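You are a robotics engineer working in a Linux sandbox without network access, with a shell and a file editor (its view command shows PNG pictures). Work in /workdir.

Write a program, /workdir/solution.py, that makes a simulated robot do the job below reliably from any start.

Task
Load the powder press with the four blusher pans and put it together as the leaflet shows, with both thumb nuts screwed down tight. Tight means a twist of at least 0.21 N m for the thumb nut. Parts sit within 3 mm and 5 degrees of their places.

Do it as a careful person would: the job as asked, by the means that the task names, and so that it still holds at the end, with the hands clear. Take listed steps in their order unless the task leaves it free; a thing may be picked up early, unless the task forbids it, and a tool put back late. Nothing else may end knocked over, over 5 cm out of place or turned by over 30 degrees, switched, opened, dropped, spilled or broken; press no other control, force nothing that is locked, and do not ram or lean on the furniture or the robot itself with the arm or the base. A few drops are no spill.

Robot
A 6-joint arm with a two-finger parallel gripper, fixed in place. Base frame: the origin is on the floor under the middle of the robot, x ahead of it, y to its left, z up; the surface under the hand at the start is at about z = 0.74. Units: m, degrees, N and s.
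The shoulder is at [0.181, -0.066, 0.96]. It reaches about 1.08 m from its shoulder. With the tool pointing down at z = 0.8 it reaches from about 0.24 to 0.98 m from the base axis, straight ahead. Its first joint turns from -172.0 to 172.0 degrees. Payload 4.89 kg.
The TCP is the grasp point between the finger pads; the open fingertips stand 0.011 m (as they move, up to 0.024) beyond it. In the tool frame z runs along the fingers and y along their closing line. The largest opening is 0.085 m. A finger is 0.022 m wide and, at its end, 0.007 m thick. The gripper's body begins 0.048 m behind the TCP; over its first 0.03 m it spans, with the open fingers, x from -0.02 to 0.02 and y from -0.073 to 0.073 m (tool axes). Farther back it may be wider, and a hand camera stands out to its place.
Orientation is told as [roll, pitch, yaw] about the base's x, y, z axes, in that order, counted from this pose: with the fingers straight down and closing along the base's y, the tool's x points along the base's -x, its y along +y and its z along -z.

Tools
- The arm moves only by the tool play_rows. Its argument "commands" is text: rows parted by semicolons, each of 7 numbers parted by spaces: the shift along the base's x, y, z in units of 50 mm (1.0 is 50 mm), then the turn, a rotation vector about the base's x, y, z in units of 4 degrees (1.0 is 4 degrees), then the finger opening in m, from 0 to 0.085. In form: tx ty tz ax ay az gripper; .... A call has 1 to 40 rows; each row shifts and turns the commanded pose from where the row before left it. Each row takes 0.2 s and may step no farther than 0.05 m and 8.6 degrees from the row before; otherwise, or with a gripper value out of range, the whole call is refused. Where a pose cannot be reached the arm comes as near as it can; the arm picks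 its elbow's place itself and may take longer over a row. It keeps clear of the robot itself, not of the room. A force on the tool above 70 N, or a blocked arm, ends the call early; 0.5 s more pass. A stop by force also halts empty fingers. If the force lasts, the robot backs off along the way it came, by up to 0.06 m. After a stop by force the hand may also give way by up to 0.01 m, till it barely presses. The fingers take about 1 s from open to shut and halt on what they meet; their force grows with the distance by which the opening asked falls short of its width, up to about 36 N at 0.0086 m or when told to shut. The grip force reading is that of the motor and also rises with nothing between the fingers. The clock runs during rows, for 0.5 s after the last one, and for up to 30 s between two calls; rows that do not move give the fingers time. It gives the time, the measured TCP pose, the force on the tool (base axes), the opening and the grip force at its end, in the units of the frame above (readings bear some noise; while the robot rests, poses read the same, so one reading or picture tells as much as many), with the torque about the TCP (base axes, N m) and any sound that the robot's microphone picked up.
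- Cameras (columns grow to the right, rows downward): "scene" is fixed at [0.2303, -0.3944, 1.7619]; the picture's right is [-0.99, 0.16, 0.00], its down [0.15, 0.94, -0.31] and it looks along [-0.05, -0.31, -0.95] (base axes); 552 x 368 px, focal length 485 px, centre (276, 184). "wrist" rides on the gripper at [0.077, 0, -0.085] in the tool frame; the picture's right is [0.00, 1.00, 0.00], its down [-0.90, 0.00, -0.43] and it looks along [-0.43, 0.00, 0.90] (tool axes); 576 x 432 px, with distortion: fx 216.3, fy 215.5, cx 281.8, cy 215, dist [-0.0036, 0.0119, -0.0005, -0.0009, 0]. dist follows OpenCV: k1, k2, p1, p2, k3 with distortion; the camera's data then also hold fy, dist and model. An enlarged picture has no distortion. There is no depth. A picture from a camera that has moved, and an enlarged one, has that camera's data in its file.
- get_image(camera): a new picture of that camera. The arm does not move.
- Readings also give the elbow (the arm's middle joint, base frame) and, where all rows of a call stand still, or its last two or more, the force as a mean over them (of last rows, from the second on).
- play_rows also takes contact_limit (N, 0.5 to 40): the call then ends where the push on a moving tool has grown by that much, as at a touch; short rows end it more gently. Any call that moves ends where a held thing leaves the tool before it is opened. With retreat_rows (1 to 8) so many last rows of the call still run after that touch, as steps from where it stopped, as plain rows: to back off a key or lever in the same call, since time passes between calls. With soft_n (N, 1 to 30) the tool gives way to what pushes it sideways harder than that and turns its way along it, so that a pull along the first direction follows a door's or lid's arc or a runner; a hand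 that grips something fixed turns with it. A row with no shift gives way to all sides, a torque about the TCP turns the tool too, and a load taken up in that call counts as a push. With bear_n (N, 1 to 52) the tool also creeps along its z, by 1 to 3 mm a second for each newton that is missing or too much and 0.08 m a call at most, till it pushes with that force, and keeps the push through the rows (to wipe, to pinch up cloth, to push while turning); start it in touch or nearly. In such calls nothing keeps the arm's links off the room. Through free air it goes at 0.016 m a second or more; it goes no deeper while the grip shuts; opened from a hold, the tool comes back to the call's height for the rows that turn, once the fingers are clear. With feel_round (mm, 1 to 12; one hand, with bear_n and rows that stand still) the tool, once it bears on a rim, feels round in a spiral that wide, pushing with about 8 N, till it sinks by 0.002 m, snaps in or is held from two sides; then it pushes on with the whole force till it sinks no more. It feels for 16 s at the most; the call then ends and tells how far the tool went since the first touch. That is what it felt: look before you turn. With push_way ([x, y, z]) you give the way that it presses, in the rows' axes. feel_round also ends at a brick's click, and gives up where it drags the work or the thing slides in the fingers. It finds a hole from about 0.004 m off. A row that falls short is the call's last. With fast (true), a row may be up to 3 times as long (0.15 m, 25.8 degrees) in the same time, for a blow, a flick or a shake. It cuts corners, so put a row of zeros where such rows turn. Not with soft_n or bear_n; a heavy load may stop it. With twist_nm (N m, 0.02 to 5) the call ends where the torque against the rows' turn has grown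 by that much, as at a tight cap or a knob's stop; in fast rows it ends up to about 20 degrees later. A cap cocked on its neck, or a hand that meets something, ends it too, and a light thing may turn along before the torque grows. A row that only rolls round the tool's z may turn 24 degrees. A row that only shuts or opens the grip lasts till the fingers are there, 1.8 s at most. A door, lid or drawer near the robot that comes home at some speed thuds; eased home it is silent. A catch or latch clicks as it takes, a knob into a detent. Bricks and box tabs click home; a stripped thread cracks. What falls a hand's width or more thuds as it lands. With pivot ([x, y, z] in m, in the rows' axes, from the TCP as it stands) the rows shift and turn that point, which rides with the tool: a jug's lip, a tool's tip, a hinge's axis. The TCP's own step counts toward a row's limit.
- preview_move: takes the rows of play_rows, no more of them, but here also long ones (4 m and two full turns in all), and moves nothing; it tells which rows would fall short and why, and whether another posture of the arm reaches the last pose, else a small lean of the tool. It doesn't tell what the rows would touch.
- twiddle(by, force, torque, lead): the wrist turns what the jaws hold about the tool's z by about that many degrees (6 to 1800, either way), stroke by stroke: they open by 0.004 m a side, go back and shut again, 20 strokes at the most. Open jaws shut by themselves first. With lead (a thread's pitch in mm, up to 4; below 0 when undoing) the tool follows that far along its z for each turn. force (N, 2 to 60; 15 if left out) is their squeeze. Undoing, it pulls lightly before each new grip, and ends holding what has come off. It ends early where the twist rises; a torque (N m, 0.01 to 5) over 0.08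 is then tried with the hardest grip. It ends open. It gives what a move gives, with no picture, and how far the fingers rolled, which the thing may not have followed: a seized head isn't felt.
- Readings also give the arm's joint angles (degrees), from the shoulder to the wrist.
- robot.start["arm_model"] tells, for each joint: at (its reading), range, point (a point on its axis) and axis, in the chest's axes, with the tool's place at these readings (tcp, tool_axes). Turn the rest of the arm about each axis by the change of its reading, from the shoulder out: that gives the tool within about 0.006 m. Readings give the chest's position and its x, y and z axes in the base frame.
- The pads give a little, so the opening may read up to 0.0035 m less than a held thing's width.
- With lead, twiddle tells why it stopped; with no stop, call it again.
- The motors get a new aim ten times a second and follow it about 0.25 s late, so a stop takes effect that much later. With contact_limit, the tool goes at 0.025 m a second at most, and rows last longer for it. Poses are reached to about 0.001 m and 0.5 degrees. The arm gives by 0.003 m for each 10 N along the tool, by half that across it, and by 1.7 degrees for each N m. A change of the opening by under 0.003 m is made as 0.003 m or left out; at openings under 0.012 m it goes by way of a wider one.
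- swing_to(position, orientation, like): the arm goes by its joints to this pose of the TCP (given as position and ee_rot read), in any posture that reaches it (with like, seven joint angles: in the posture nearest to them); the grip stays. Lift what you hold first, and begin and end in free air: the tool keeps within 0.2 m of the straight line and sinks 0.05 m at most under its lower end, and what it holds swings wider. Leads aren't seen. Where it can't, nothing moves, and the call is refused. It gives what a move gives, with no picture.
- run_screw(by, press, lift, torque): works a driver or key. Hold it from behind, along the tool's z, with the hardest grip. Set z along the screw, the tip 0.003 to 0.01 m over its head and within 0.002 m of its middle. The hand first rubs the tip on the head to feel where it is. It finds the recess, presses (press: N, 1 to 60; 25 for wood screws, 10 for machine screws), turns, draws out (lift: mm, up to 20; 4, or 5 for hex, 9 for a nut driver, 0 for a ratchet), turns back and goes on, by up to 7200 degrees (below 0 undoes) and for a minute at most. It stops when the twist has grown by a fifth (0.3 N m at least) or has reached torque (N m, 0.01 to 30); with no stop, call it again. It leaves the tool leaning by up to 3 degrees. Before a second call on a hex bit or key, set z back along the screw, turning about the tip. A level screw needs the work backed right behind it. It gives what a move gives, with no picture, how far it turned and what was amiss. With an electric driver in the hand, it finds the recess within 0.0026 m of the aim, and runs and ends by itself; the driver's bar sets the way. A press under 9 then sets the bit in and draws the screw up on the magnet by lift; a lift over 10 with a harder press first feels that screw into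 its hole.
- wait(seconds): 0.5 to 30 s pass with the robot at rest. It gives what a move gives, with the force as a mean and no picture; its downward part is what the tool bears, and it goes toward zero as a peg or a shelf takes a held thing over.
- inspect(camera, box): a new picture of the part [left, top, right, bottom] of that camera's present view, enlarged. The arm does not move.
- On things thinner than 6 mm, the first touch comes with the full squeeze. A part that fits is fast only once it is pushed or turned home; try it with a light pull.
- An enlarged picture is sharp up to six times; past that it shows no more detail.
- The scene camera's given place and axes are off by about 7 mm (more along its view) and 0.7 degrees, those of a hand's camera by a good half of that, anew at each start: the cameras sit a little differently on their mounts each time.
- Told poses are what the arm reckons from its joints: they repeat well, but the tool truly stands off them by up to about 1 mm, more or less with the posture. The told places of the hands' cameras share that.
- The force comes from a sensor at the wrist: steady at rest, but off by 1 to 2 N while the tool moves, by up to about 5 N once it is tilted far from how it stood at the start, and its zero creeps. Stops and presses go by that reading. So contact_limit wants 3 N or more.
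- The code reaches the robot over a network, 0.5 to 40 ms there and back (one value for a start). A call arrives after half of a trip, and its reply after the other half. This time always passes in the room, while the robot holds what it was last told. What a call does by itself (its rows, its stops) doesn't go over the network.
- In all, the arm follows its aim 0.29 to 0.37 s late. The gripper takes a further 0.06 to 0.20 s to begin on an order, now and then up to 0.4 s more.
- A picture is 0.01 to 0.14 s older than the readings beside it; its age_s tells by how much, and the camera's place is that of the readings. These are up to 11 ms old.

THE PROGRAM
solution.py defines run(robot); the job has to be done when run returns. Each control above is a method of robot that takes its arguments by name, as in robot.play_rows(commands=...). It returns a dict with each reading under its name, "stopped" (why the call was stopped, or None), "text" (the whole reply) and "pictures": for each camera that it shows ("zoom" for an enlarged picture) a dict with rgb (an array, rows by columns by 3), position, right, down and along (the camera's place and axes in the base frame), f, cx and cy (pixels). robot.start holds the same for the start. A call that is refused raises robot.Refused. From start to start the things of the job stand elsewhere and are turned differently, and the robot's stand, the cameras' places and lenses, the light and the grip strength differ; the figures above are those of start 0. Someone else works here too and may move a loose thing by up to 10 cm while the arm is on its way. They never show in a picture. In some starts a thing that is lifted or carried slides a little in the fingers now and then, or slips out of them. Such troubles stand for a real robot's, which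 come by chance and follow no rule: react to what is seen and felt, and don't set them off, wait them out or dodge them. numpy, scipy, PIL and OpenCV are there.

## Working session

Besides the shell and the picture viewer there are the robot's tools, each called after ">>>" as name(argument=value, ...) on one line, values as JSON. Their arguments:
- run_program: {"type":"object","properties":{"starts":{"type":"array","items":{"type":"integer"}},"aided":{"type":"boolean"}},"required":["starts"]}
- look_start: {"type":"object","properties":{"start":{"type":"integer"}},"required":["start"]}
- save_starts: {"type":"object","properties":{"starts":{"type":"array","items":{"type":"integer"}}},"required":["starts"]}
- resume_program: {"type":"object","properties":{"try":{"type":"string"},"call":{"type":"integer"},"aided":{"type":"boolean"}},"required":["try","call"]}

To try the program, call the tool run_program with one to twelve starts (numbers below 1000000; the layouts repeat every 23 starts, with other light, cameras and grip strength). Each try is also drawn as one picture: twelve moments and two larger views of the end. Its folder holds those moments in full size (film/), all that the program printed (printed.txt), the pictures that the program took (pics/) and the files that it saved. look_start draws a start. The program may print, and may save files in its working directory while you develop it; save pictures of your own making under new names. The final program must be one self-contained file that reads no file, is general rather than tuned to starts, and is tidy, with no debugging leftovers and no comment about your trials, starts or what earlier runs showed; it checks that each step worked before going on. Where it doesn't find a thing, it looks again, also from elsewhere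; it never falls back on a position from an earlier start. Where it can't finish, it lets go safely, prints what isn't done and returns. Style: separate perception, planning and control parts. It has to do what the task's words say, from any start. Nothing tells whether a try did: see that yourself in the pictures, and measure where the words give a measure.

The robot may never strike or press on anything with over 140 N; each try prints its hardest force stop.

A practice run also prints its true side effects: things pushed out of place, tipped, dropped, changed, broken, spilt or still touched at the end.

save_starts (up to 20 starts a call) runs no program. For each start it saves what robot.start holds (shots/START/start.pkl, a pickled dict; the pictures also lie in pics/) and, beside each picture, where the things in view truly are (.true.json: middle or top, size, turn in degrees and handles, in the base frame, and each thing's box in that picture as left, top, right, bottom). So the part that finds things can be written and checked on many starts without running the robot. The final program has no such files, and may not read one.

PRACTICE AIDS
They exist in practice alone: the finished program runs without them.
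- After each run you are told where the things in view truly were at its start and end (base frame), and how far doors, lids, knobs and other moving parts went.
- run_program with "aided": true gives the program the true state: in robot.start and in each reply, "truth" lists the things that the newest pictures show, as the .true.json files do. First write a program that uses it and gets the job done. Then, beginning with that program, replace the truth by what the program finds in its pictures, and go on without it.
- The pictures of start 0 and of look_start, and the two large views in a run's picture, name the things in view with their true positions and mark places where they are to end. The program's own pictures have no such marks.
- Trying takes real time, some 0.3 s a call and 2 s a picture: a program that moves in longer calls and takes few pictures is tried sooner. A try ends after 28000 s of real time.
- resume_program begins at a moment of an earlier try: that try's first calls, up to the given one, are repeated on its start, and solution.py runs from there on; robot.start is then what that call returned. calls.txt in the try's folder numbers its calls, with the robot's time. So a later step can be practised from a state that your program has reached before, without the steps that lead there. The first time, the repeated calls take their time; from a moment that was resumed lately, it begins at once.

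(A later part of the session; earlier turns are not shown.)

```bash
cd /workdir; cat src/a_model.py
```

```text
"""Load the powder press with four blusher pans and screw it together.

Sections: geometry, the kit's parts, perception, planning, control and the job.
Lengths are in millimetres and angles in degrees; metres appear only at the robot's interface.
"""
import contextlib
import itertools
from dataclasses import dataclass, replace

import cv2
import numpy as np
from scipy.optimize import least_squares
from scipy.spatial.transform import Rotation

# ======================================================================== geometry

EYE = np.eye(3)
UP = EYE[2]


def unit(v):
    return v / np.maximum(np.linalg.norm(v, axis=-1, keepdims=True), 1e-9)


def wrap(angle):
    return (angle + 180.0) % 360.0 - 180.0


def rotation(vector):
    return Rotation.from_rotvec(vector, degrees=True).as_matrix()


def rotation_vector(matrix):
    return Rotation.from_matrix(matrix).as_rotvec(degrees=True)


def heading(v):
    return np.degrees(np.arctan2(v[1], v[0]))


def angle_between(a, b):
    return np.degrees(np.arccos(np.clip(unit(a) @ unit(b), -1.0, 1.0)))


def apart(a, b):
    """Distance between two points seen from above."""
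    return np.hypot(a[0] - b[0], a[1] - b[1])


def grid(*axes):
    return np.stack(np.meshgrid(*axes, indexing='ij'), -1).reshape(-1, len(axes))


class Pose:
    """A rigid placement: origin p and axes R (as columns)."""

    def __init__(self, p=(0, 0, 0), R=EYE):
        self.p, self.R = np.array(p, float), np.array(R, float)
        self.x, self.y, self.z = self.R.T

    def __matmul__(self, other):
        return Pose(self.apply(other.p), self.R @ other.R)

    def apply(self, points):
        return np.asarray(points) @ self.R.T + self.p

    def local(self, points):
        return (points - self.p) @ self.R

    def inverse(self):
        return Pose(-self.p @ self.R, self.R.T)

    def shifted(self, shift):
        return Pose(self.p + shift, self.R)

    def turned(self, vector):
        return Pose(self.p, rotation(vector) @ self.R)

    def at_height(self, z):
        return Pose((*self.p[:2], z), self.R)


def flat(p, yaw=0.0):
    return Pose(p, rotation(UP * yaw))


FLIP = Pose(R=rotation((180, 0, 0)))
ON_ITS_SIDE = Pose(R=rotation((0, 90, 0)))


@dataclass
class Solid:
    """A box, or a cylinder along its own z, given by its centre pose and half sizes."""
    pose: Pose
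    half: np.ndarray
    round: bool = False

    def placed(self, pose):
        return Solid(pose @ self.pose, self.half, self.round)

    def distance(self, points):
        """Signed distance of points from the surface."""
        q = self.pose.local(points)
        if self.round:
            out = np.stack([np.hypot(q[..., 0], q[..., 1]), abs(q[..., 2])], -1) - self.half[1:]
        else:
            out = abs(q) - self.half
        return np.linalg.norm(np.maximum(out, 0), axis=-1) + np.minimum(out.max(-1), 0)

    def hides(self, points, eye):
        """Which points lie behind this solid as seen from eye; a chamfer's depth is let pass."""
        start = self.pose.local(points)
        way = unit(self.pose.local(eye) - start) + 1e-9
        half = self.half - 0.05
        ends = np.stack([(-half - start) / way, (half - start) / way])
        enter, leave = ends.min(0).max(-1), ends.max(0).min(-1)
        if self.round:
            a, b = (way[:, :2] ** 2).sum(1), (way * start)[:, :2].sum(1)
            root = np.sqrt(np.maximum(b * b - a * ((start[:, :2] ** 2).sum(1) - half[0] ** 2), 0))
            enter, leave = np.maximum(enter, (-b - root) / a), np.minimum(leave, (-b + root) / a)
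        return (leave > enter) & (leave > 1.5) & (enter < np.linalg.norm(eye - points, axis=1))

    def surface(self, step):
        """Points spread over the surface."""
        x, y, z = (np.linspace(-h, h, int(2 * h / step) + 2) for h in self.half)
        points = grid(x, y, z)
        points = points[(abs(points) > self.half - 1e-6).any(1)]
        if self.round:
            points[:, :2] = unit(points[:, :2]) * abs(points[:, :2]).max(1, keepdims=True)
        return self.pose.apply(points)


def box(xs, ys, zs):
    spans = np.array([xs, ys, zs], float)
    return Solid(Pose(spans.mean(1)), abs(spans[:, 1] - spans[:, 0]) / 2)


def block(length, width, height):
    return Solid(Pose(), np.array([length, width, height]) / 2)


def drum(diameter, bottom, top, x=0.0):
    return Solid(Pose((x, 0, (bottom + top) / 2)), np.array([diameter, diameter, top - bottom]) / 2, True)


def ring(diameter, z, x=0.0):
    """Points and tangents (side by side in rows of six) of a level circle."""
    a = np.linspace(0, 2 * np.pi, 4 * int(3 + diameter / 5), endpoint=False)
    cos, sin = np.cos(a), np.sin(a)
    return np.stack([x + cos * diameter / 2, sin * diameter / 2, 0 * a + z, -sin, cos, 0 * a], 1)


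def line(start, end, step):
    start, end = np.array(start, float), np.array(end, float)
    count = max(3, int(np.linalg.norm(end - start) / step))
    points = start + np.outer((np.arange(count) + 0.5) / count, end - start)
    return np.hstack([points, np.tile(unit(end - start), (count, 1))])


def outline(length, width, z, step=6.0):
    corners = [(sx * length / 2, sy * width / 2, z) for sx, sy in ((1, 1), (-1, 1), (-1, -1), (1, -1))]
    return np.vstack([line(a, b, step) for a, b in zip(corners, corners[1:] + corners[:1])])


# ======================================================================== the kit's parts

@dataclass(eq=False)
class Kind:
    """The shape of a part, about the centre of its body; the first solid is the one to grip."""
    name: str
    height: float
    solids: list
    marks: list                 # rims that show in a picture
    colour: str
    depth: float = 0.0          # how far below the top the fingertips reach in a grip
    squeeze: float = 6.0        # by how much the opening asked falls short of its width
    stand: float = 0.0          # height of the holder on which it is laid out
    either_way: bool = False    # whether its two ends are alike

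    def __post_init__(self):
        self.marks = np.vstack(self.marks)
        self.round = self.solids[0].round
        self.length, self.width = 2 * self.solids[0].half[:2]

    def edges(self, eye):
        """Points and tangents of its rims and of its round sides' outlines as seen from eye."""
        edges = [self.marks]
        for solid in self.solids:
            (x, y, _), radius = eye - solid.pose.p, solid.half[0]
            if solid.round and solid.half[2] > 3 and np.hypot(x, y) > 2 * radius:
                for side in (-1, 1):
                    swing = np.arctan2(y, x) + side * np.arccos(radius / np.hypot(x, y))
                    middle = solid.pose.p + radius * np.array([np.cos(swing), np.sin(swing), 0])
                    edges.append(line(middle - UP * solid.half[2], middle + UP * solid.half[2], 3.0))
        return np.vstack(edges)

    def plus(self, kind, centre):
        """This shape with another one fitted to it."""
        return replace(self, solids=self.solids + [solid.placed(Pose(centre)) for solid in kind.solids],
                       marks=[self.marks, kind.marks + (*centre, 0, 0, 0)])


POCKETS = (-54.0, -18.0, 18.0, 54.0)
STUDS = (-88.0, 88.0)
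STUD_STEP, STUD_TIP = 48.0, 73.0    # over the middle of the base
THREAD_PITCH = 1.25


def plate(name, width, height, pocket, colour, depth):
    holes = [(x, 11.0) for x in STUDS] + [(x, pocket) for x in POCKETS if pocket]
    marks = [outline(200, width, height / 2), outline(200, width, -height / 2)]
    marks += [ring(d + 2 * c, height / 2 - 0.9 + c, x) for x, d in holes for c in (0, 0.9)]
    return Kind(name, height, [block(200, width, height)], marks, colour, depth, 8, stand=10, either_way=True)


BOARD = Kind('board', 9, [block(700, 270, 9)], [outline(700, 270, 4.5, 12)], 'wood')
LEAFLET = Kind('leaflet', 4, [block(428, 316, 5)], [outline(420, 308, 2, 12)], 'white')
BASE = Kind('press base', 16,
            [block(216, 72, 16)] + [drum(10, 8, STUD_STEP, x) for x in STUDS]
            + [drum(8, STUD_STEP, STUD_TIP, x) for x in STUDS],
            [outline(214, 70, 8), outline(216, 72, -7)]
            + [ring(d, z, x) for x in STUDS for d, z in ((6.1, STUD_TIP), (8, STUD_TIP - 1))],
            'steel', depth=12, squeeze=20)
NEST = plate('nest plate', 52, 4, 27.1, 'black', depth=5)
GUIDE = plate('guide plate', 52, 12, 25.7, 'teal', depth=9)
BAR = plate('pressure bar', 26, 12, None, 'red', depth=9)
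PAN = Kind('blusher pan', 4.5, [drum(26.2, -2.25, 2.25)],
           [ring(26.1, 2.25), ring(24.8, 2.1), ring(26.1, -2.25)], 'red', depth=4.6, squeeze=5, stand=12)
PUNCH = Kind('punch', 30, [drum(24.6, -15, 15)],
             [ring(d, s * z) for s in (-1, 1) for d, z in ((22.7, 15), (24.6, 14), (24.6, 0.9))], 'white',
             depth=13, either_way=True)
SLEEVE = Kind('stop sleeve', 20, [drum(18, -10, 10)],
              [ring(d, s * 9.8) for s in (-1, 1) for d in (17.3, 12.15)], 'brass', depth=12, either_way=True)
WASHER = Kind('thick washer', 4, [drum(22, -2, 2)],
              [ring(21.4, 2), ring(10.5, 2), ring(9, 1.3), ring(22, -1.6)], 'steel',
              depth=4.8, stand=12, either_way=True)
NUT = Kind('thumb nut', 18, [drum(32, -3, 9), drum(16, -9, -3)],
           [ring(30.4, 9), ring(32, 8.2), ring(8.6, 9), ring(32, -2.2), ring(15, -9), ring(8.6, -9)],
           'black', depth=13)
SMALL_KINDS = (PAN, PUNCH, SLEEVE, WASHER, NUT)

# The leaflet's steps: each part, and where its centre ends in the frame of the base.
STEPS = ([(NEST, (0, 0, 10))] + [(PAN, (x, 0, 10.25)) for x in POCKETS] + [(GUIDE, (0, 0, 18))]
         + [(PUNCH, (x, 0, 27.7)) for x in POCKETS] + [(SLEEVE, (x, 0, 34)) for x in STUDS]
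         + [(BAR, (0, 0, 50))] + [(WASHER, (x, 0, 58)) for x in STUDS] + [(NUT, (x, 0, 69)) for x in STUDS])


def entry_height(kind, centre):
    """How far over its seat a part meets the rim of its pocket or the tip of its stud."""
    rim = {PAN: 12.0, PUNCH: 24.0}.get(kind, STUD_TIP)
    return rim + kind.height / 2 - centre[2]


@dataclass(eq=False)
class Part:
    kind: Kind
    pose: Pose
    score: float = 0.0      # how well its edges matched the pictures

    def solids(self):
        return [solid.placed(self.pose) for solid in self.kind.solids]

    def outline(self):
        return self.pose.apply(self.kind.marks[:, :3])

    @property
    def lying(self):
        return abs(self.pose.z[2]) < 0.7

    @property
    def upright(self):
        return self.pose.z[2] > 0.7 or (self.kind.either_way and not self.lying)


# ======================================================================== the bench

PAN_STANDS = [(x, 5.0) for x in (144.0, 196.0, 248.0, 300.0)]
WASHER_STANDS = [(-208.0, 80.0), (208.0, 80.0)]
RACKS = {NEST: (225.0, -70.0), GUIDE: (-225.0, -70.0), BAR: (0.0, -105.0)}
WORK_PLACE = (0.0, 30.0)
SPARE_PLACES = ((40.0, 90.0), (130.0, 90.0), (-50.0, 90.0))
LEAFLET_PLACE = Pose((0, -218, 130), rotation((-62, 0, 0)))


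class Scene:
    """What is known of the bench. The board's x runs along it, its y away from the leaflet."""

    def __init__(self):
        self.board = self.leaflet = None
        self.press = None           # the base with what has been fitted to it
        self.parts = []             # the press and the loose parts
        self.to_do = list(STEPS)

    @property
    def table(self):
        return self.board.p[2] - BOARD.height / 2

    def spot(self, x, y, height=0.0):
        """A point given along and across the board and by its height over the board's top."""
        return self.board.apply((x, y, BOARD.height / 2 + height))

    def margin(self, points):
        """How far inside the board's edge points lie."""
        return (BOARD.solids[0].half - abs(self.board.local(points)))[..., :2].min(-1)

    def decks(self, kind, point, margin):
        """The heights of the flat faces over or under a point: the press's and, for small parts, the plates'."""
        solids = [solid for part in self.parts if kind.round or part is self.press for solid in part.solids()]
        return [solid.pose.p[2] + solid.half[2] for solid in solids
                if not solid.round and (abs(solid.pose.local(point)) < solid.half + margin)[:2].all()]

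    def ground(self, kind, point):
        """The height of what lies under a part of this kind at a point."""
        bench = self.table + BOARD.height * (self.margin(point) > 0)
        return max([bench] + [deck for deck in self.decks(kind, point, 0) if deck < point[2] + 3])

    def levels(self, kind, point):
        """The heights on which a part of this kind may rest near a point."""
        margin, local = self.margin(point), self.board.local(point)
        stands = {PAN: PAN_STANDS, WASHER: WASHER_STANDS}.get(kind, [RACKS[kind]] if kind in RACKS else [])
        return ([self.table] * int(margin < 20) + [self.table + BOARD.height] * int(margin > -20)
                + [self.table + BOARD.height + kind.stand] * any(apart(local, s) < 25 for s in stands)
                + (self.decks(kind, point, 8) if kind.round else []))

    def furniture(self):
        """Table, board, wall, and the leaflet with the prop behind it."""
        top = BOARD.height / 2
        solids = [box((-1500, 1500), (-1500, 1500), (-top - 200, -top)), BOARD.solids[0],
                  box((-1500, 1500), (-600, -330), (-top, 900))]
        leaflet = Solid(self.leaflet.pose @ Pose(-100 * UP), self.leaflet.half + 100 * UP)
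        return [solid.placed(self.board) for solid in solids] + [leaflet]

    def holders(self):
        """The pedestals and risers on which pans, washers and plates are laid out."""
        solids = [drum(20, 0, 12).placed(Pose((x, y, 0))) for x, y in PAN_STANDS]
        solids += [solid.placed(Pose((x, y, 0))) for x, y in WASHER_STANDS
                   for solid in (drum(18, 0, 12), drum(7, 12, 16))]
        solids += [box((x + dx - 6, x + dx + 6), (y - kind.width / 2 - 3, y + kind.width / 2 + 3), (0, 10))
                   for kind, (x, y) in RACKS.items() for dx in (-65, 65)]
        return [solid.placed(Pose(self.spot(0, 0), self.board.R)) for solid in solids]

    def solids(self, without=()):
        return [solid for part in self.parts if part not in without for solid in part.solids()]

    def obstacles(self, without=()):
        return self.furniture() + self.holders() + self.solids(without)

    def loose(self, kind):
        return [part for part in self.parts if part.kind is kind]

    def needed(self, kind):
        return sum(step[0] is kind for step in self.to_do)

    def seat(self, centre):
        return self.press.pose @ Pose(centre)

    def in_press(self, point):
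        """Whether a point lies in the press or in something that has been fitted to it."""
        return bool(self.press) and any(solid.distance(point) < 3 * solid.round for solid in self.press.solids())

    def tick_off(self, kind, centre):
        self.press.kind = self.press.kind.plus(kind, centre)
        self.to_do.remove((kind, centre))


# ======================================================================== the hand

TOOL_DOWN = np.diag([-1.0, 1.0, -1.0])
CAMERA_MOUNT = Pose((77, 0, -85), rotation((0, -25.45, 0)) @ rotation((0, 0, 90)))
FINGER_HALF = 11.0


def finger_reach(opening):
    """How far the fingertips stand beyond the TCP."""
    return np.interp(opening, (0, 18, 26, 34, 52, 72, 85), (24.0, 24.3, 24.0, 23.2, 20.8, 15.5, 10.8))


def hand_solids(opening):
    """Boxes round the fingers, the gripper, the wrist and the camera, in the tool frame."""
    tip, gap = finger_reach(opening), opening / 2
    fingers = [((-FINGER_HALF, FINGER_HALF), 8, (tip - 18, tip)),
               ((-14, 14), 17, (tip - 38, tip - 18)),
               ((-20, 20), 33, (tip - 60, tip - 38)),
               ((-20, 20), min(49, 75 - gap), (-78, tip - 60))]
    return ([box(xs, (s * gap, s * (gap + thick)), zs) for xs, thick, zs in fingers for s in (-1, 1)]
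            + [box((-20, 20), (-45, 45), (-78, -48)), box((-42, 42), (-48, 48), (-190, -78)),
               drum(124, -300, -190), box((45, 108), (-25, 25), (-125, -66))])
```

```bash
cd /workdir; cat src/b_vision.py
```

```text
# ======================================================================== perception

WRIST_SIZE, WRIST_CENTRE, WRIST_FOCAL = np.array([576, 432]), np.array([282, 215]), 216.0
FAINT_EDGE = 0.035          # step in log brightness at which an edge counts half
SURE, CLEAR = 0.33, 0.45    # scores from which a fit is believed, and from which it needs no second opinion


def camera_axes(picture):
    return Rotation.from_matrix(np.array([picture[axis] for axis in ('right', 'down', 'along')]).T).as_matrix()


def edge_field(tone):
    """For each pixel the edge's direction, as a doubled angle, times its strength from 0 to 1."""
    gx, gy = (cv2.Sobel(tone, cv2.CV_32F, *d) / 4 for d in ((1, 0), (0, 1)))
    xx, yy, xy = (gx * gx).mean(2), (gy * gy).mean(2), (gx * gy).mean(2)
    return np.dstack([xx - yy, 2 * xy]) / (xx + yy + (2 * FAINT_EDGE) ** 2)[..., None]


class View:
    """A picture with the pose of its camera and the solids that stand in its way."""

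    def __init__(self, picture, camera, screens=()):
        self.rgb = picture['rgb'].astype(np.float32)
        self.camera, self.screens = camera, list(screens)
        self.f = picture['f']
        self.centre = np.array([picture['cx'], picture['cy']]) - 0.5
        self.size = np.array(self.rgb.shape[1::-1])
        self.tone = np.log(cv2.GaussianBlur(self.rgb, (0, 0), 0.8) + 25)
        self._grain = {}

    def project(self, points):
        q = self.camera.local(points)
        return self.centre + self.f * q[..., :2] / np.maximum(q[..., 2:], 1.0)

    def pixel(self, point):
        """The length that one pixel covers at a point."""
        return max(self.camera.local(point)[2], 30.0) / self.f

    def sample(self, image, points, border=cv2.BORDER_REPLICATE):
        """Values of an image at a two-dimensional array of points."""
        return cv2.remap(image, self.project(points).astype(np.float32), None, cv2.INTER_LINEAR,
                         borderMode=border)

    def shows(self, point, margin):
        """Whether anything within the margin of a point lies in the picture."""
        return (abs(self.project(point) - self.size / 2) < self.size / 2 + margin / self.pixel(point)).all()

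    def sees(self, points, solids=()):
        uv = self.project(points)
        seen = ((uv > 3) & (uv < self.size - 4)).all(1)
        solids, middle = [*self.screens, *solids], points.mean(0)
        if solids:
            ray, offsets = self.camera.p - middle, np.array([solid.pose.p for solid in solids]) - middle
            off_ray = offsets - np.outer(np.clip(offsets @ ray / (ray @ ray), 0, 1), ray)
            sizes = np.linalg.norm([solid.half for solid in solids], axis=1)
            near = np.linalg.norm(off_ray, axis=1) < sizes + np.linalg.norm(points - middle, axis=1).max()
            for solid in itertools.compress(solids, near):
                seen[seen] = ~solid.hides(points[seen], self.camera.p)
        return seen

    def grain(self, blur):
        """The picture's edge field, thinned to lines that are then spread over `blur` pixels."""
        blur = max(round(2 * blur) / 2, 1.0)
        if blur not in self._grain:
            slopes = (np.int16(1000 * cv2.Sobel(self.tone, cv2.CV_32F, *d)) for d in ((1, 0), (0, 1)))
            crests = cv2.Canny(*slopes, 1, 1, L2gradient=True) > 0
            field = 2.5 * blur * cv2.GaussianBlur(edge_field(self.tone) * crests[..., None], (0, 0), blur)
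            self._grain[blur] = field / np.maximum(np.linalg.norm(field, axis=2, keepdims=True), 1)
        return self._grain[blur]


def visible_edges(part, view, screens=()):
    """Points and tangents, in the base frame, of the part's edges that the view shows."""
    edges = part.kind.edges(part.pose.local(view.camera.p))
    points, tangents = part.pose.apply(edges[:, :3]), edges[:, 3:] @ part.pose.R.T
    seen = view.sees(points, [*part.solids(), *screens])
    return points[seen], tangents[seen]


def edge_offsets(view, points, tangents, spread):
    """Search across each model edge: the search directions, the offsets found and their weights."""
    normals = unit(np.cross(tangents, points - view.camera.p))
    pixel = view.pixel(points.mean(0))
    spread = max(spread, 0.9 * pixel)
    steps = np.arange(-int(3 * spread / pixel) - 2, int(3 * spread / pixel) + 3) * pixel
    across = points[:, None] + steps[:, None] * normals[:, None]
    strips = [view.sample(view.tone, across + k * pixel * tangents[:, None]) for k in (-1.5, 0, 1.5)]
    tones = sum(strips) / 3
    slope = np.sqrt(((tones[:, 2:] - tones[:, :-2]) ** 2).mean(2))
    askew = ((strips[2] - strips[0]) ** 2).mean(2)[:, 2:-2]
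    before, here, after = slope[:, :-2], slope[:, 1:-1], slope[:, 2:]
    peaks = (here > before) & (here >= after)
    places = steps[2:-2] + pixel * np.clip((after - before) / (2 * (2 * here - before - after) + 1e-6), -1, 1)
    strengths = np.maximum(here ** 2 - askew, 0) / (here ** 2 + askew + FAINT_EDGE ** 2)
    weights = peaks * strengths * np.exp(-0.5 * (places / spread) ** 2)
    offsets = (weights ** 2 * places).sum(1) / ((weights ** 2).sum(1) + 1e-9)
    return normals, offsets, weights.max(1), spread


def freedom(shift, rise, tilt, yaw):
    """The motions that a fit may make, as columns scaled by how far each is expected to go."""
    return np.diag([shift, shift, rise, tilt, tilt, yaw]).astype(float)


RESTING, LEANING = freedom(3, 1.5, 2, 6), freedom(3, 3, 9, 3)


def refine(part, views, motions, screens=(), spreads=(1.2, 0.8, 0.5, 0.35, 0.25, 0.25)):
    """Move the part until its edges lie on those in the pictures; returns it with its score."""
    part, gone = Part(part.kind, part.pose), np.zeros(motions.shape[1])
    for spread in spreads:
        normal, right, matches = np.eye(len(gone)), -gone, []
        for view in views:
            points, tangents = visible_edges(part, view, screens)
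            if len(points) < 6:
                continue
            normals, offsets, weights, used = edge_offsets(view, points, tangents, spread)
            slopes = np.hstack([normals, np.radians(np.cross(points - part.pose.p, normals))]) @ motions
            weighted = slopes.T * weights / (2 * used) ** 2
            normal, right = normal + weighted @ slopes, right + weighted @ offsets
            matches.append(weights)
        if not matches:
            return Part(part.kind, part.pose)
        step = np.linalg.solve(normal, right)
        gone, move = gone + step, motions @ step
        part.pose = part.pose.shifted(move[:3]).turned(move[3:])
        matches = np.concatenate(matches)
        part.score = matches.sum() / (len(matches) + 5) - min(0.004 * gone @ gone, 0.15)
    return part


def sweep(part, views, shifts, blur, screens=()):
    """How well the part's edges agree with the pictures at each of many shifts."""
    total, count = np.zeros(len(shifts)), 5
    for view in views:
        points, tangents = visible_edges(part, view, screens)
        if len(points) < 6:
            continue
        keep = slice(None, None, 1 + len(points) // 150)
        points, tangents = points[keep], tangents[keep]
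        dx, dy = unit(view.project(points + 0.1 * tangents) - view.project(points)).T
        field = view.sample(view.grain(blur / view.pixel(part.pose.p)), points + shifts[:, None],
                            cv2.BORDER_CONSTANT)
        total += field[..., 0] @ (dy * dy - dx * dx) - field[..., 1] @ (2 * dx * dy)
        count += len(points)
    return total / count


def locate(guesses, views, reach, motions, screens=(), tries=2):
    """The best fit near any of the guessed parts, each searched up to `reach` sideways."""
    step = max(reach / 14, 0.7)
    span = np.arange(-int(reach / step), int(reach / step) + 1) * step
    shifts = grid(span, span, [0.0])
    found = []
    for guess in guesses:
        agreement = sweep(guess, views, shifts, 0.6 * step, screens)
        best = agreement.argmax()
        found.append((agreement[best], Part(guess.kind, guess.pose.shifted(shifts[best]))))
    found.sort(key=lambda pair: -pair[0])
    spreads = (max(step, 1.0), 0.8, 0.5, 0.35, 0.25, 0.25)
    return max((refine(part, views, motions, screens, spreads) for _, part in found[:tries]),
               key=lambda part: part.score)


class Chart:
    """The edges that a view shows, laid onto a level square round a point."""

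    def __init__(self, view, centre, reach, step, screens=()):
        span = np.arange(-reach, reach, step)
        self.step = step
        self.points = centre + np.dstack([*np.meshgrid(span, span), np.zeros((len(span),) * 2)])
        clear = np.ones(view.rgb.shape[:2], np.float32)
        for solid in (*view.screens, *screens):
            shadow = np.clip(view.project(solid.surface(solid.half.max() / 4)), -1e4, 1e4)
            cv2.fillConvexPoly(clear, cv2.convexHull(shadow.astype(np.int32)), 0)
        clear = cv2.erode(view.sample(clear, self.points, cv2.BORDER_CONSTANT), np.ones((5, 5)))
        self.field = edge_field(view.sample(view.tone, self.points)) * clear[..., None]

    def rectangles(self, kind, count):
        """The places where the four sides of a box-shaped part show best."""
        field = cv2.GaussianBlur(self.field, (0, 0), 1.2)
        pad = int(kind.length / self.step)
        size, found = len(field), []
        for yaw in np.arange(0, 180, np.degrees(3 * self.step / kind.length) * 1.5):
            turned = np.radians(2 * yaw)
            across = np.pad(field @ np.float32([np.cos(turned), np.sin(turned)]), pad)
            edges = outline(kind.length, kind.width, 0, kind.length / 20)
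            cells = np.rint(flat((0, 0, 0), yaw).apply(edges[:, :3]) / self.step).astype(int) + pad
            score = 1.0
            for way in ((1, 0), (-1, 0), (0, 1), (0, -1)):
                side = cells[edges[:, 3:5] @ way > 0.5]
                total = sum(across[y:y + size, x:x + size] for x, y, _ in side) / len(side)
                score = score * (np.maximum(total if way[1] else -total, 0) + 0.05)
            best = np.unravel_index(score.argmax(), score.shape)
            found.append((score[best], Part(kind, flat(self.points[best] - UP * kind.height / 2, yaw))))
        return [part for _, part in sorted(found, key=lambda pair: -pair[0])[:count]]

    def spots(self):
        """Places with edges in all directions, as round any small part."""
        blur = 8 / self.step
        roundness = (cv2.GaussianBlur(np.linalg.norm(self.field, axis=2), (0, 0), blur)
                     - np.linalg.norm(cv2.GaussianBlur(self.field, (0, 0), blur), axis=2))
        peaks = (roundness == cv2.dilate(roundness, np.ones((11, 11)))) & (roundness > 0.05)
        return list(self.points[peaks][np.argsort(-roundness[peaks])])


def colour_of(part, views, screens=()):
    """The part's redness, its yellowness and its brightness against its surroundings, as log ratios."""
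    kind, body = part.kind, part.kind.solids[0]
    face = Solid(body.pose, body.half * (0.85, 0.85, 1), body.round).placed(part.pose).surface(3)
    face = face[face[:, 2] > part.pose.p[2]]
    around = ring(kind.width + 30, 0) if kind.round else outline(kind.length + 50, kind.width + 50, 0)
    around = flat(part.pose.p, heading(part.pose.x)).apply(around[:, :3])
    found = []
    for view in views:
        seen = face[view.sees(face, screens)]
        if len(seen) > len(face) / 3:
            red, green, blue = np.median(view.sample(view.tone, seen[None])[0], axis=0)
            backdrop = np.median(view.sample(view.tone, around[None])[0, :, 1])
            found.append((red - green, green - blue, green - backdrop))
    return np.mean(found, axis=0) if found else np.full(3, np.nan)


def looks_right(part, views, screens=()):
    """Whether edges and colour bear out that the part is there."""
    if part.score < SURE:
        return False
    if len(part.kind.solids) > len(BASE.solids):
        return True
    red, yellow, bright = colour_of(part, views, screens)
    grey = abs(red) < 0.14 and yellow < 0.14
    return {'red': red > 0.25 and yellow < 0.35, 'teal': red < -0.22, 'brass': yellow > 0.3,
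            'black': grey and bright < -0.2, 'white': grey and bright > -0.1, 'steel': grey}[part.kind.colour]


def leanings(part):
    """The ways in which a level part may lean on something, with its lowest point as low as before."""
    if part.kind.round:
        turns = [tilt * unit(way) for tilt, size in ((18, 2), (40, 20)) for way in ring(size, 0)[::2, :3]]
    else:
        turns = [sign * np.array(turn) for sign in (-1, 1)
                 for turn in ((0, 4, 0), (0, 9, 0), (0, 16, 0), (12, 0, 0), (25, 0, 0), (42, 0, 0), (90, 0, 0))]
    for turn in turns:
        leant = Part(part.kind, part.pose.turned(part.pose.R @ turn))
        yield Part(part.kind, leant.pose.shifted(UP * (part.outline()[:, 2].min() - leant.outline()[:, 2].min())))


def attitudes(kind, point, levels):
    """Guesses at how a small part may rest at a point, in groups: standing, upside down, lying."""
    groups = [[Pose((*point[:2], level + kind.height / 2)) for level in levels]]
    if kind is NUT:
        groups.append([pose @ FLIP for pose in groups[0]])
    if kind.height > 10:
        groups.append([flat((*point[:2], level + kind.width / 2), yaw) @ ON_ITS_SIDE
                       for level in levels for yaw in range(0, 360 if kind is NUT else 180, 20)])
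    return [[Part(kind, pose) for pose in group] for group in groups]


def identify(scene, kinds, point, views, reach, screens=()):
    """The small part that best explains what the views show near a point, or None.

    Where only one kind is sought, it may also lean on something.
    """
    views = [view for view in views if view.shows(point, reach + 15)]
    groups = [group for kind in kinds for group in attitudes(kind, point, scene.levels(kind, point))]
    trials = [(group, RESTING) for group in sorted(groups, key=lambda group: group[0].lying)]
    if len(kinds) == 1:
        trials.append(([leant for part in groups[0] for leant in leanings(part)], LEANING))
    best = None
    for group, motions in trials:
        if best and best.score > 0.62 and abs(group[0].pose.z[2]) < 0.99:
            break
        part = locate(group, views, reach, motions, screens, tries=3)
        if part.lying and part.score > SURE / 2:
            turns = [Part(part.kind, part.pose.turned(UP * yaw)) for yaw in (*range(-12, 13, 4), 80, 90, 100)]
            part = locate(turns, views, 5, RESTING, screens, tries=3)
        part.score -= 0.03 * (motions is LEANING)
        if (not best or part.score > best.score) and looks_right(part, views, screens):
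            best = part
    return best


def find_board(view, height):
    """The board in a picture of the whole bench, turned so that its y points to the robot's side."""
    middle = view.camera.p + view.camera.z * (height - view.camera.p[2]) / view.camera.z[2]
    board = locate(Chart(view, middle, 700, 5).rectangles(BOARD, 3), [view], 15, freedom(5, 10, 0, 1))
    if board.pose.y @ board.pose.p > 0:
        board.pose = board.pose.turned(UP * 180)
    return board


def find_leaflet(scene, views):
    """Where along the back of the board the leaflet stands."""
    slide = np.zeros((6, 1))
    slide[:3, 0] = 10 * scene.board.x
    guesses = [Part(LEAFLET, (scene.board @ LEAFLET_PLACE).shifted(scene.board.x * x)) for x in range(-90, 91, 6)]
    best = max((refine(guess, views, slide, spreads=(4, 2)) for guess in guesses), key=lambda part: part.score)
    return best.solids()[0]


def find_long_part(scene, kind, wide, close):
    """The base or a plate, wherever it lies on the bench, or None."""
    guesses = scene.loose(kind)
    if kind in RACKS:
        guesses.append(Part(kind, Pose(scene.spot(*RACKS[kind], kind.stand + kind.height / 2), scene.board.R)))
    for view in wide:
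        for seen in Chart(view, scene.spot(0, 0, kind.height), 520, 2.5, [scene.leaflet]).rectangles(kind, 2):
            ray = seen.pose.p - view.camera.p
            rises = np.array([-BOARD.height, 0, kind.stand][:2 + bool(kind.stand)])
            guesses += [Part(kind, seen.pose.shifted(ray * rise / ray[2])) for rise in rises]
    found = [locate([guess], close, 14, freedom(4, 5, 1.5, 2)) for guess in guesses]
    if not any(part.score > 0.55 and looks_right(part, close) for part in found):
        found += [locate(list(leanings(guess)), close, 14, LEANING) for guess in guesses[::2]]
    return max((part for part in found if looks_right(part, close)), key=lambda part: part.score, default=None)


def distinct(parts):
    """The parts, surest first, without those that stand where a surer one does."""
    kept = []
    for part in sorted(parts, key=lambda part: -part.score):
        if all(apart(part.pose.p, other.pose.p) > 17 for other in kept):
            kept.append(part)
    return kept


def find_near(scene, kinds, spots, views):
    """The small parts near the spots, apart from those fitted to the press."""
    found, tried = [], []
    for spot in spots:
        if all(apart(spot, other) > 9 for other in tried) and all(apart(spot, part.pose.p) > 17 for part in found):
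            tried.append(spot)
            part = identify(scene, kinds, spot, views, 18, scene.solids())
            if part and not scene.in_press(part.pose.p):
                found.append(part)
    return found


def find_small_parts(scene, kinds, wide, close):
    """All parts of these kinds that the views show outside the things that the scene holds."""
    screens = [scene.leaflet, *scene.solids()]
    spots = [scene.spot(x, y) for x, y in PAN_STANDS + WASHER_STANDS]
    spots += [spot for view in wide for spot in Chart(view, scene.spot(0, 0, 10), 620, 2, screens).spots()]
    return find_near(scene, kinds, spots, close)


def find_at_seat(scene, kind, centre, views):
    """The part that sits in a seat or hangs over it, or None."""
    seat, screens, motions = scene.seat(centre), scene.press.solids(), freedom(1.5, 2, 4, 1)
    low = [Part(kind, seat.shifted(UP * dz)) for dz in (0, 2, 4)]
    found = [locate(low, views, 3, motions, screens, tries=3)]
    if found[0].score < 0.55 or not looks_right(found[0], views, screens):
        leans = 8 * ring(2, 0)[::3, :3] if kind.round else grid((-7, 0, 7), (-7, -3.5, 0, 3.5, 7), [0])
        high = [Part(kind, seat.shifted(UP * dz).turned(seat.R @ lean))
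                for dz in np.arange(2, entry_height(kind, centre) + 4, 2.5) for lean in [(0, 0, 0), *leans]]
        found.append(locate(high, views, 3, motions, screens, tries=6))
        if kind.round and found[1].score < 0.55:
            toppling = [Part(kind, seat.shifted(UP * dz).turned(22 * unit(way)))
                        for dz in np.arange(2, entry_height(kind, centre) + 6, 3) for way in ring(2, 0)[:, :3]]
            found.append(locate(toppling, views, 8, LEANING, screens, tries=6))
    return max((part for part in found if looks_right(part, views, screens)),
               key=lambda part: part.score, default=None)


def is_in_line(part, seat):
    """Whether the part's top stands so near to its seat's axis that open fingers can come down round it."""
    return apart(part.pose.apply(UP * part.kind.height / 2), seat.p) < 5


def is_seated(part, seat):
    return apart(part.pose.p, seat.p) < 2 and part.outline()[:, 2].max() < seat.p[2] + part.kind.height / 2 + 2.5


def find_in_hand(held, view):
    """How the held part sits in the fingers, which let it slide along their faces; None if it doesn't show."""
    tool = view.tool
    motions = np.kron(np.eye(2), tool.R) @ np.diag([3, 0.3, 3, 0.5, 5, 0.5])
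    expected = tool @ held.pose
    best = locate([Part(held.kind, expected)], [view], 3, motions)
    for swings in (range(-16, 17, 8), range(-60, 61, 6)):
        slid = locate([Part(held.kind, expected.shifted(tool.z * slide).turned(tool.y * swing))
                       for slide in (-3, 0, 3, 6, 9) for swing in swings], [view], 9, motions, tries=4)
        if slid.score > best.score + 0.04:
            best = slid
        if best.score > CLEAR:
            break
    return Part(held.kind, tool.inverse() @ best.pose, best.score) if best.score > SURE else None


def solve_mount(sightings):
    """The camera mount and plate pose that best explain the plate's fit in each view, and the mean miss."""
    first = sightings[0][1]
    corners = grid((-90, 0, 90), (-20, 20), [first.kind.height / 2])
    rays = [unit(view.camera.local(part.pose.apply(corners))) for view, part in sightings]

    def unpack(x):
        return CAMERA_MOUNT.shifted(x[:3]).turned(x[3:6]), first.pose.shifted(x[6:9]).turned(x[9:])

    def misses(x):
        mount, target = unpack(x)
        return np.concatenate([180 * (unit((view.tool @ mount).local(target.apply(corners))) - seen)
                               for (view, _), seen in zip(sightings, rays)], axis=None)

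    best = least_squares(lambda x: np.r_[misses(x), x[:3] / 30, x[3:6] / 3], np.zeros(12),
                         loss='soft_l1', f_scale=0.3).x
    return (*unpack(best), abs(misses(best)).mean())


def calibrate(views, plate):
    """The hand camera's true mount and the plate's pose from views all round it, or None."""
    for reach, rises in ((16, (-8, -4, 0, 4, 8)), (3, (0,))):
        guesses = [Part(plate.kind, plate.pose.shifted(UP * dz)) for dz in rises]
        sightings = [(view, locate(guesses, [view], reach, freedom(3, 4, 1, 1))) for view in views]
        sightings = [(view, part) for view, part in sightings if part.score > CLEAR]
        if len(sightings) < 6:
            return None
        mount, pose, miss = solve_mount(sightings)
        plate = Part(plate.kind, pose)
        for view in views:
            view.camera = view.tool @ mount
    return (mount, pose) if miss < 0.3 else None
```

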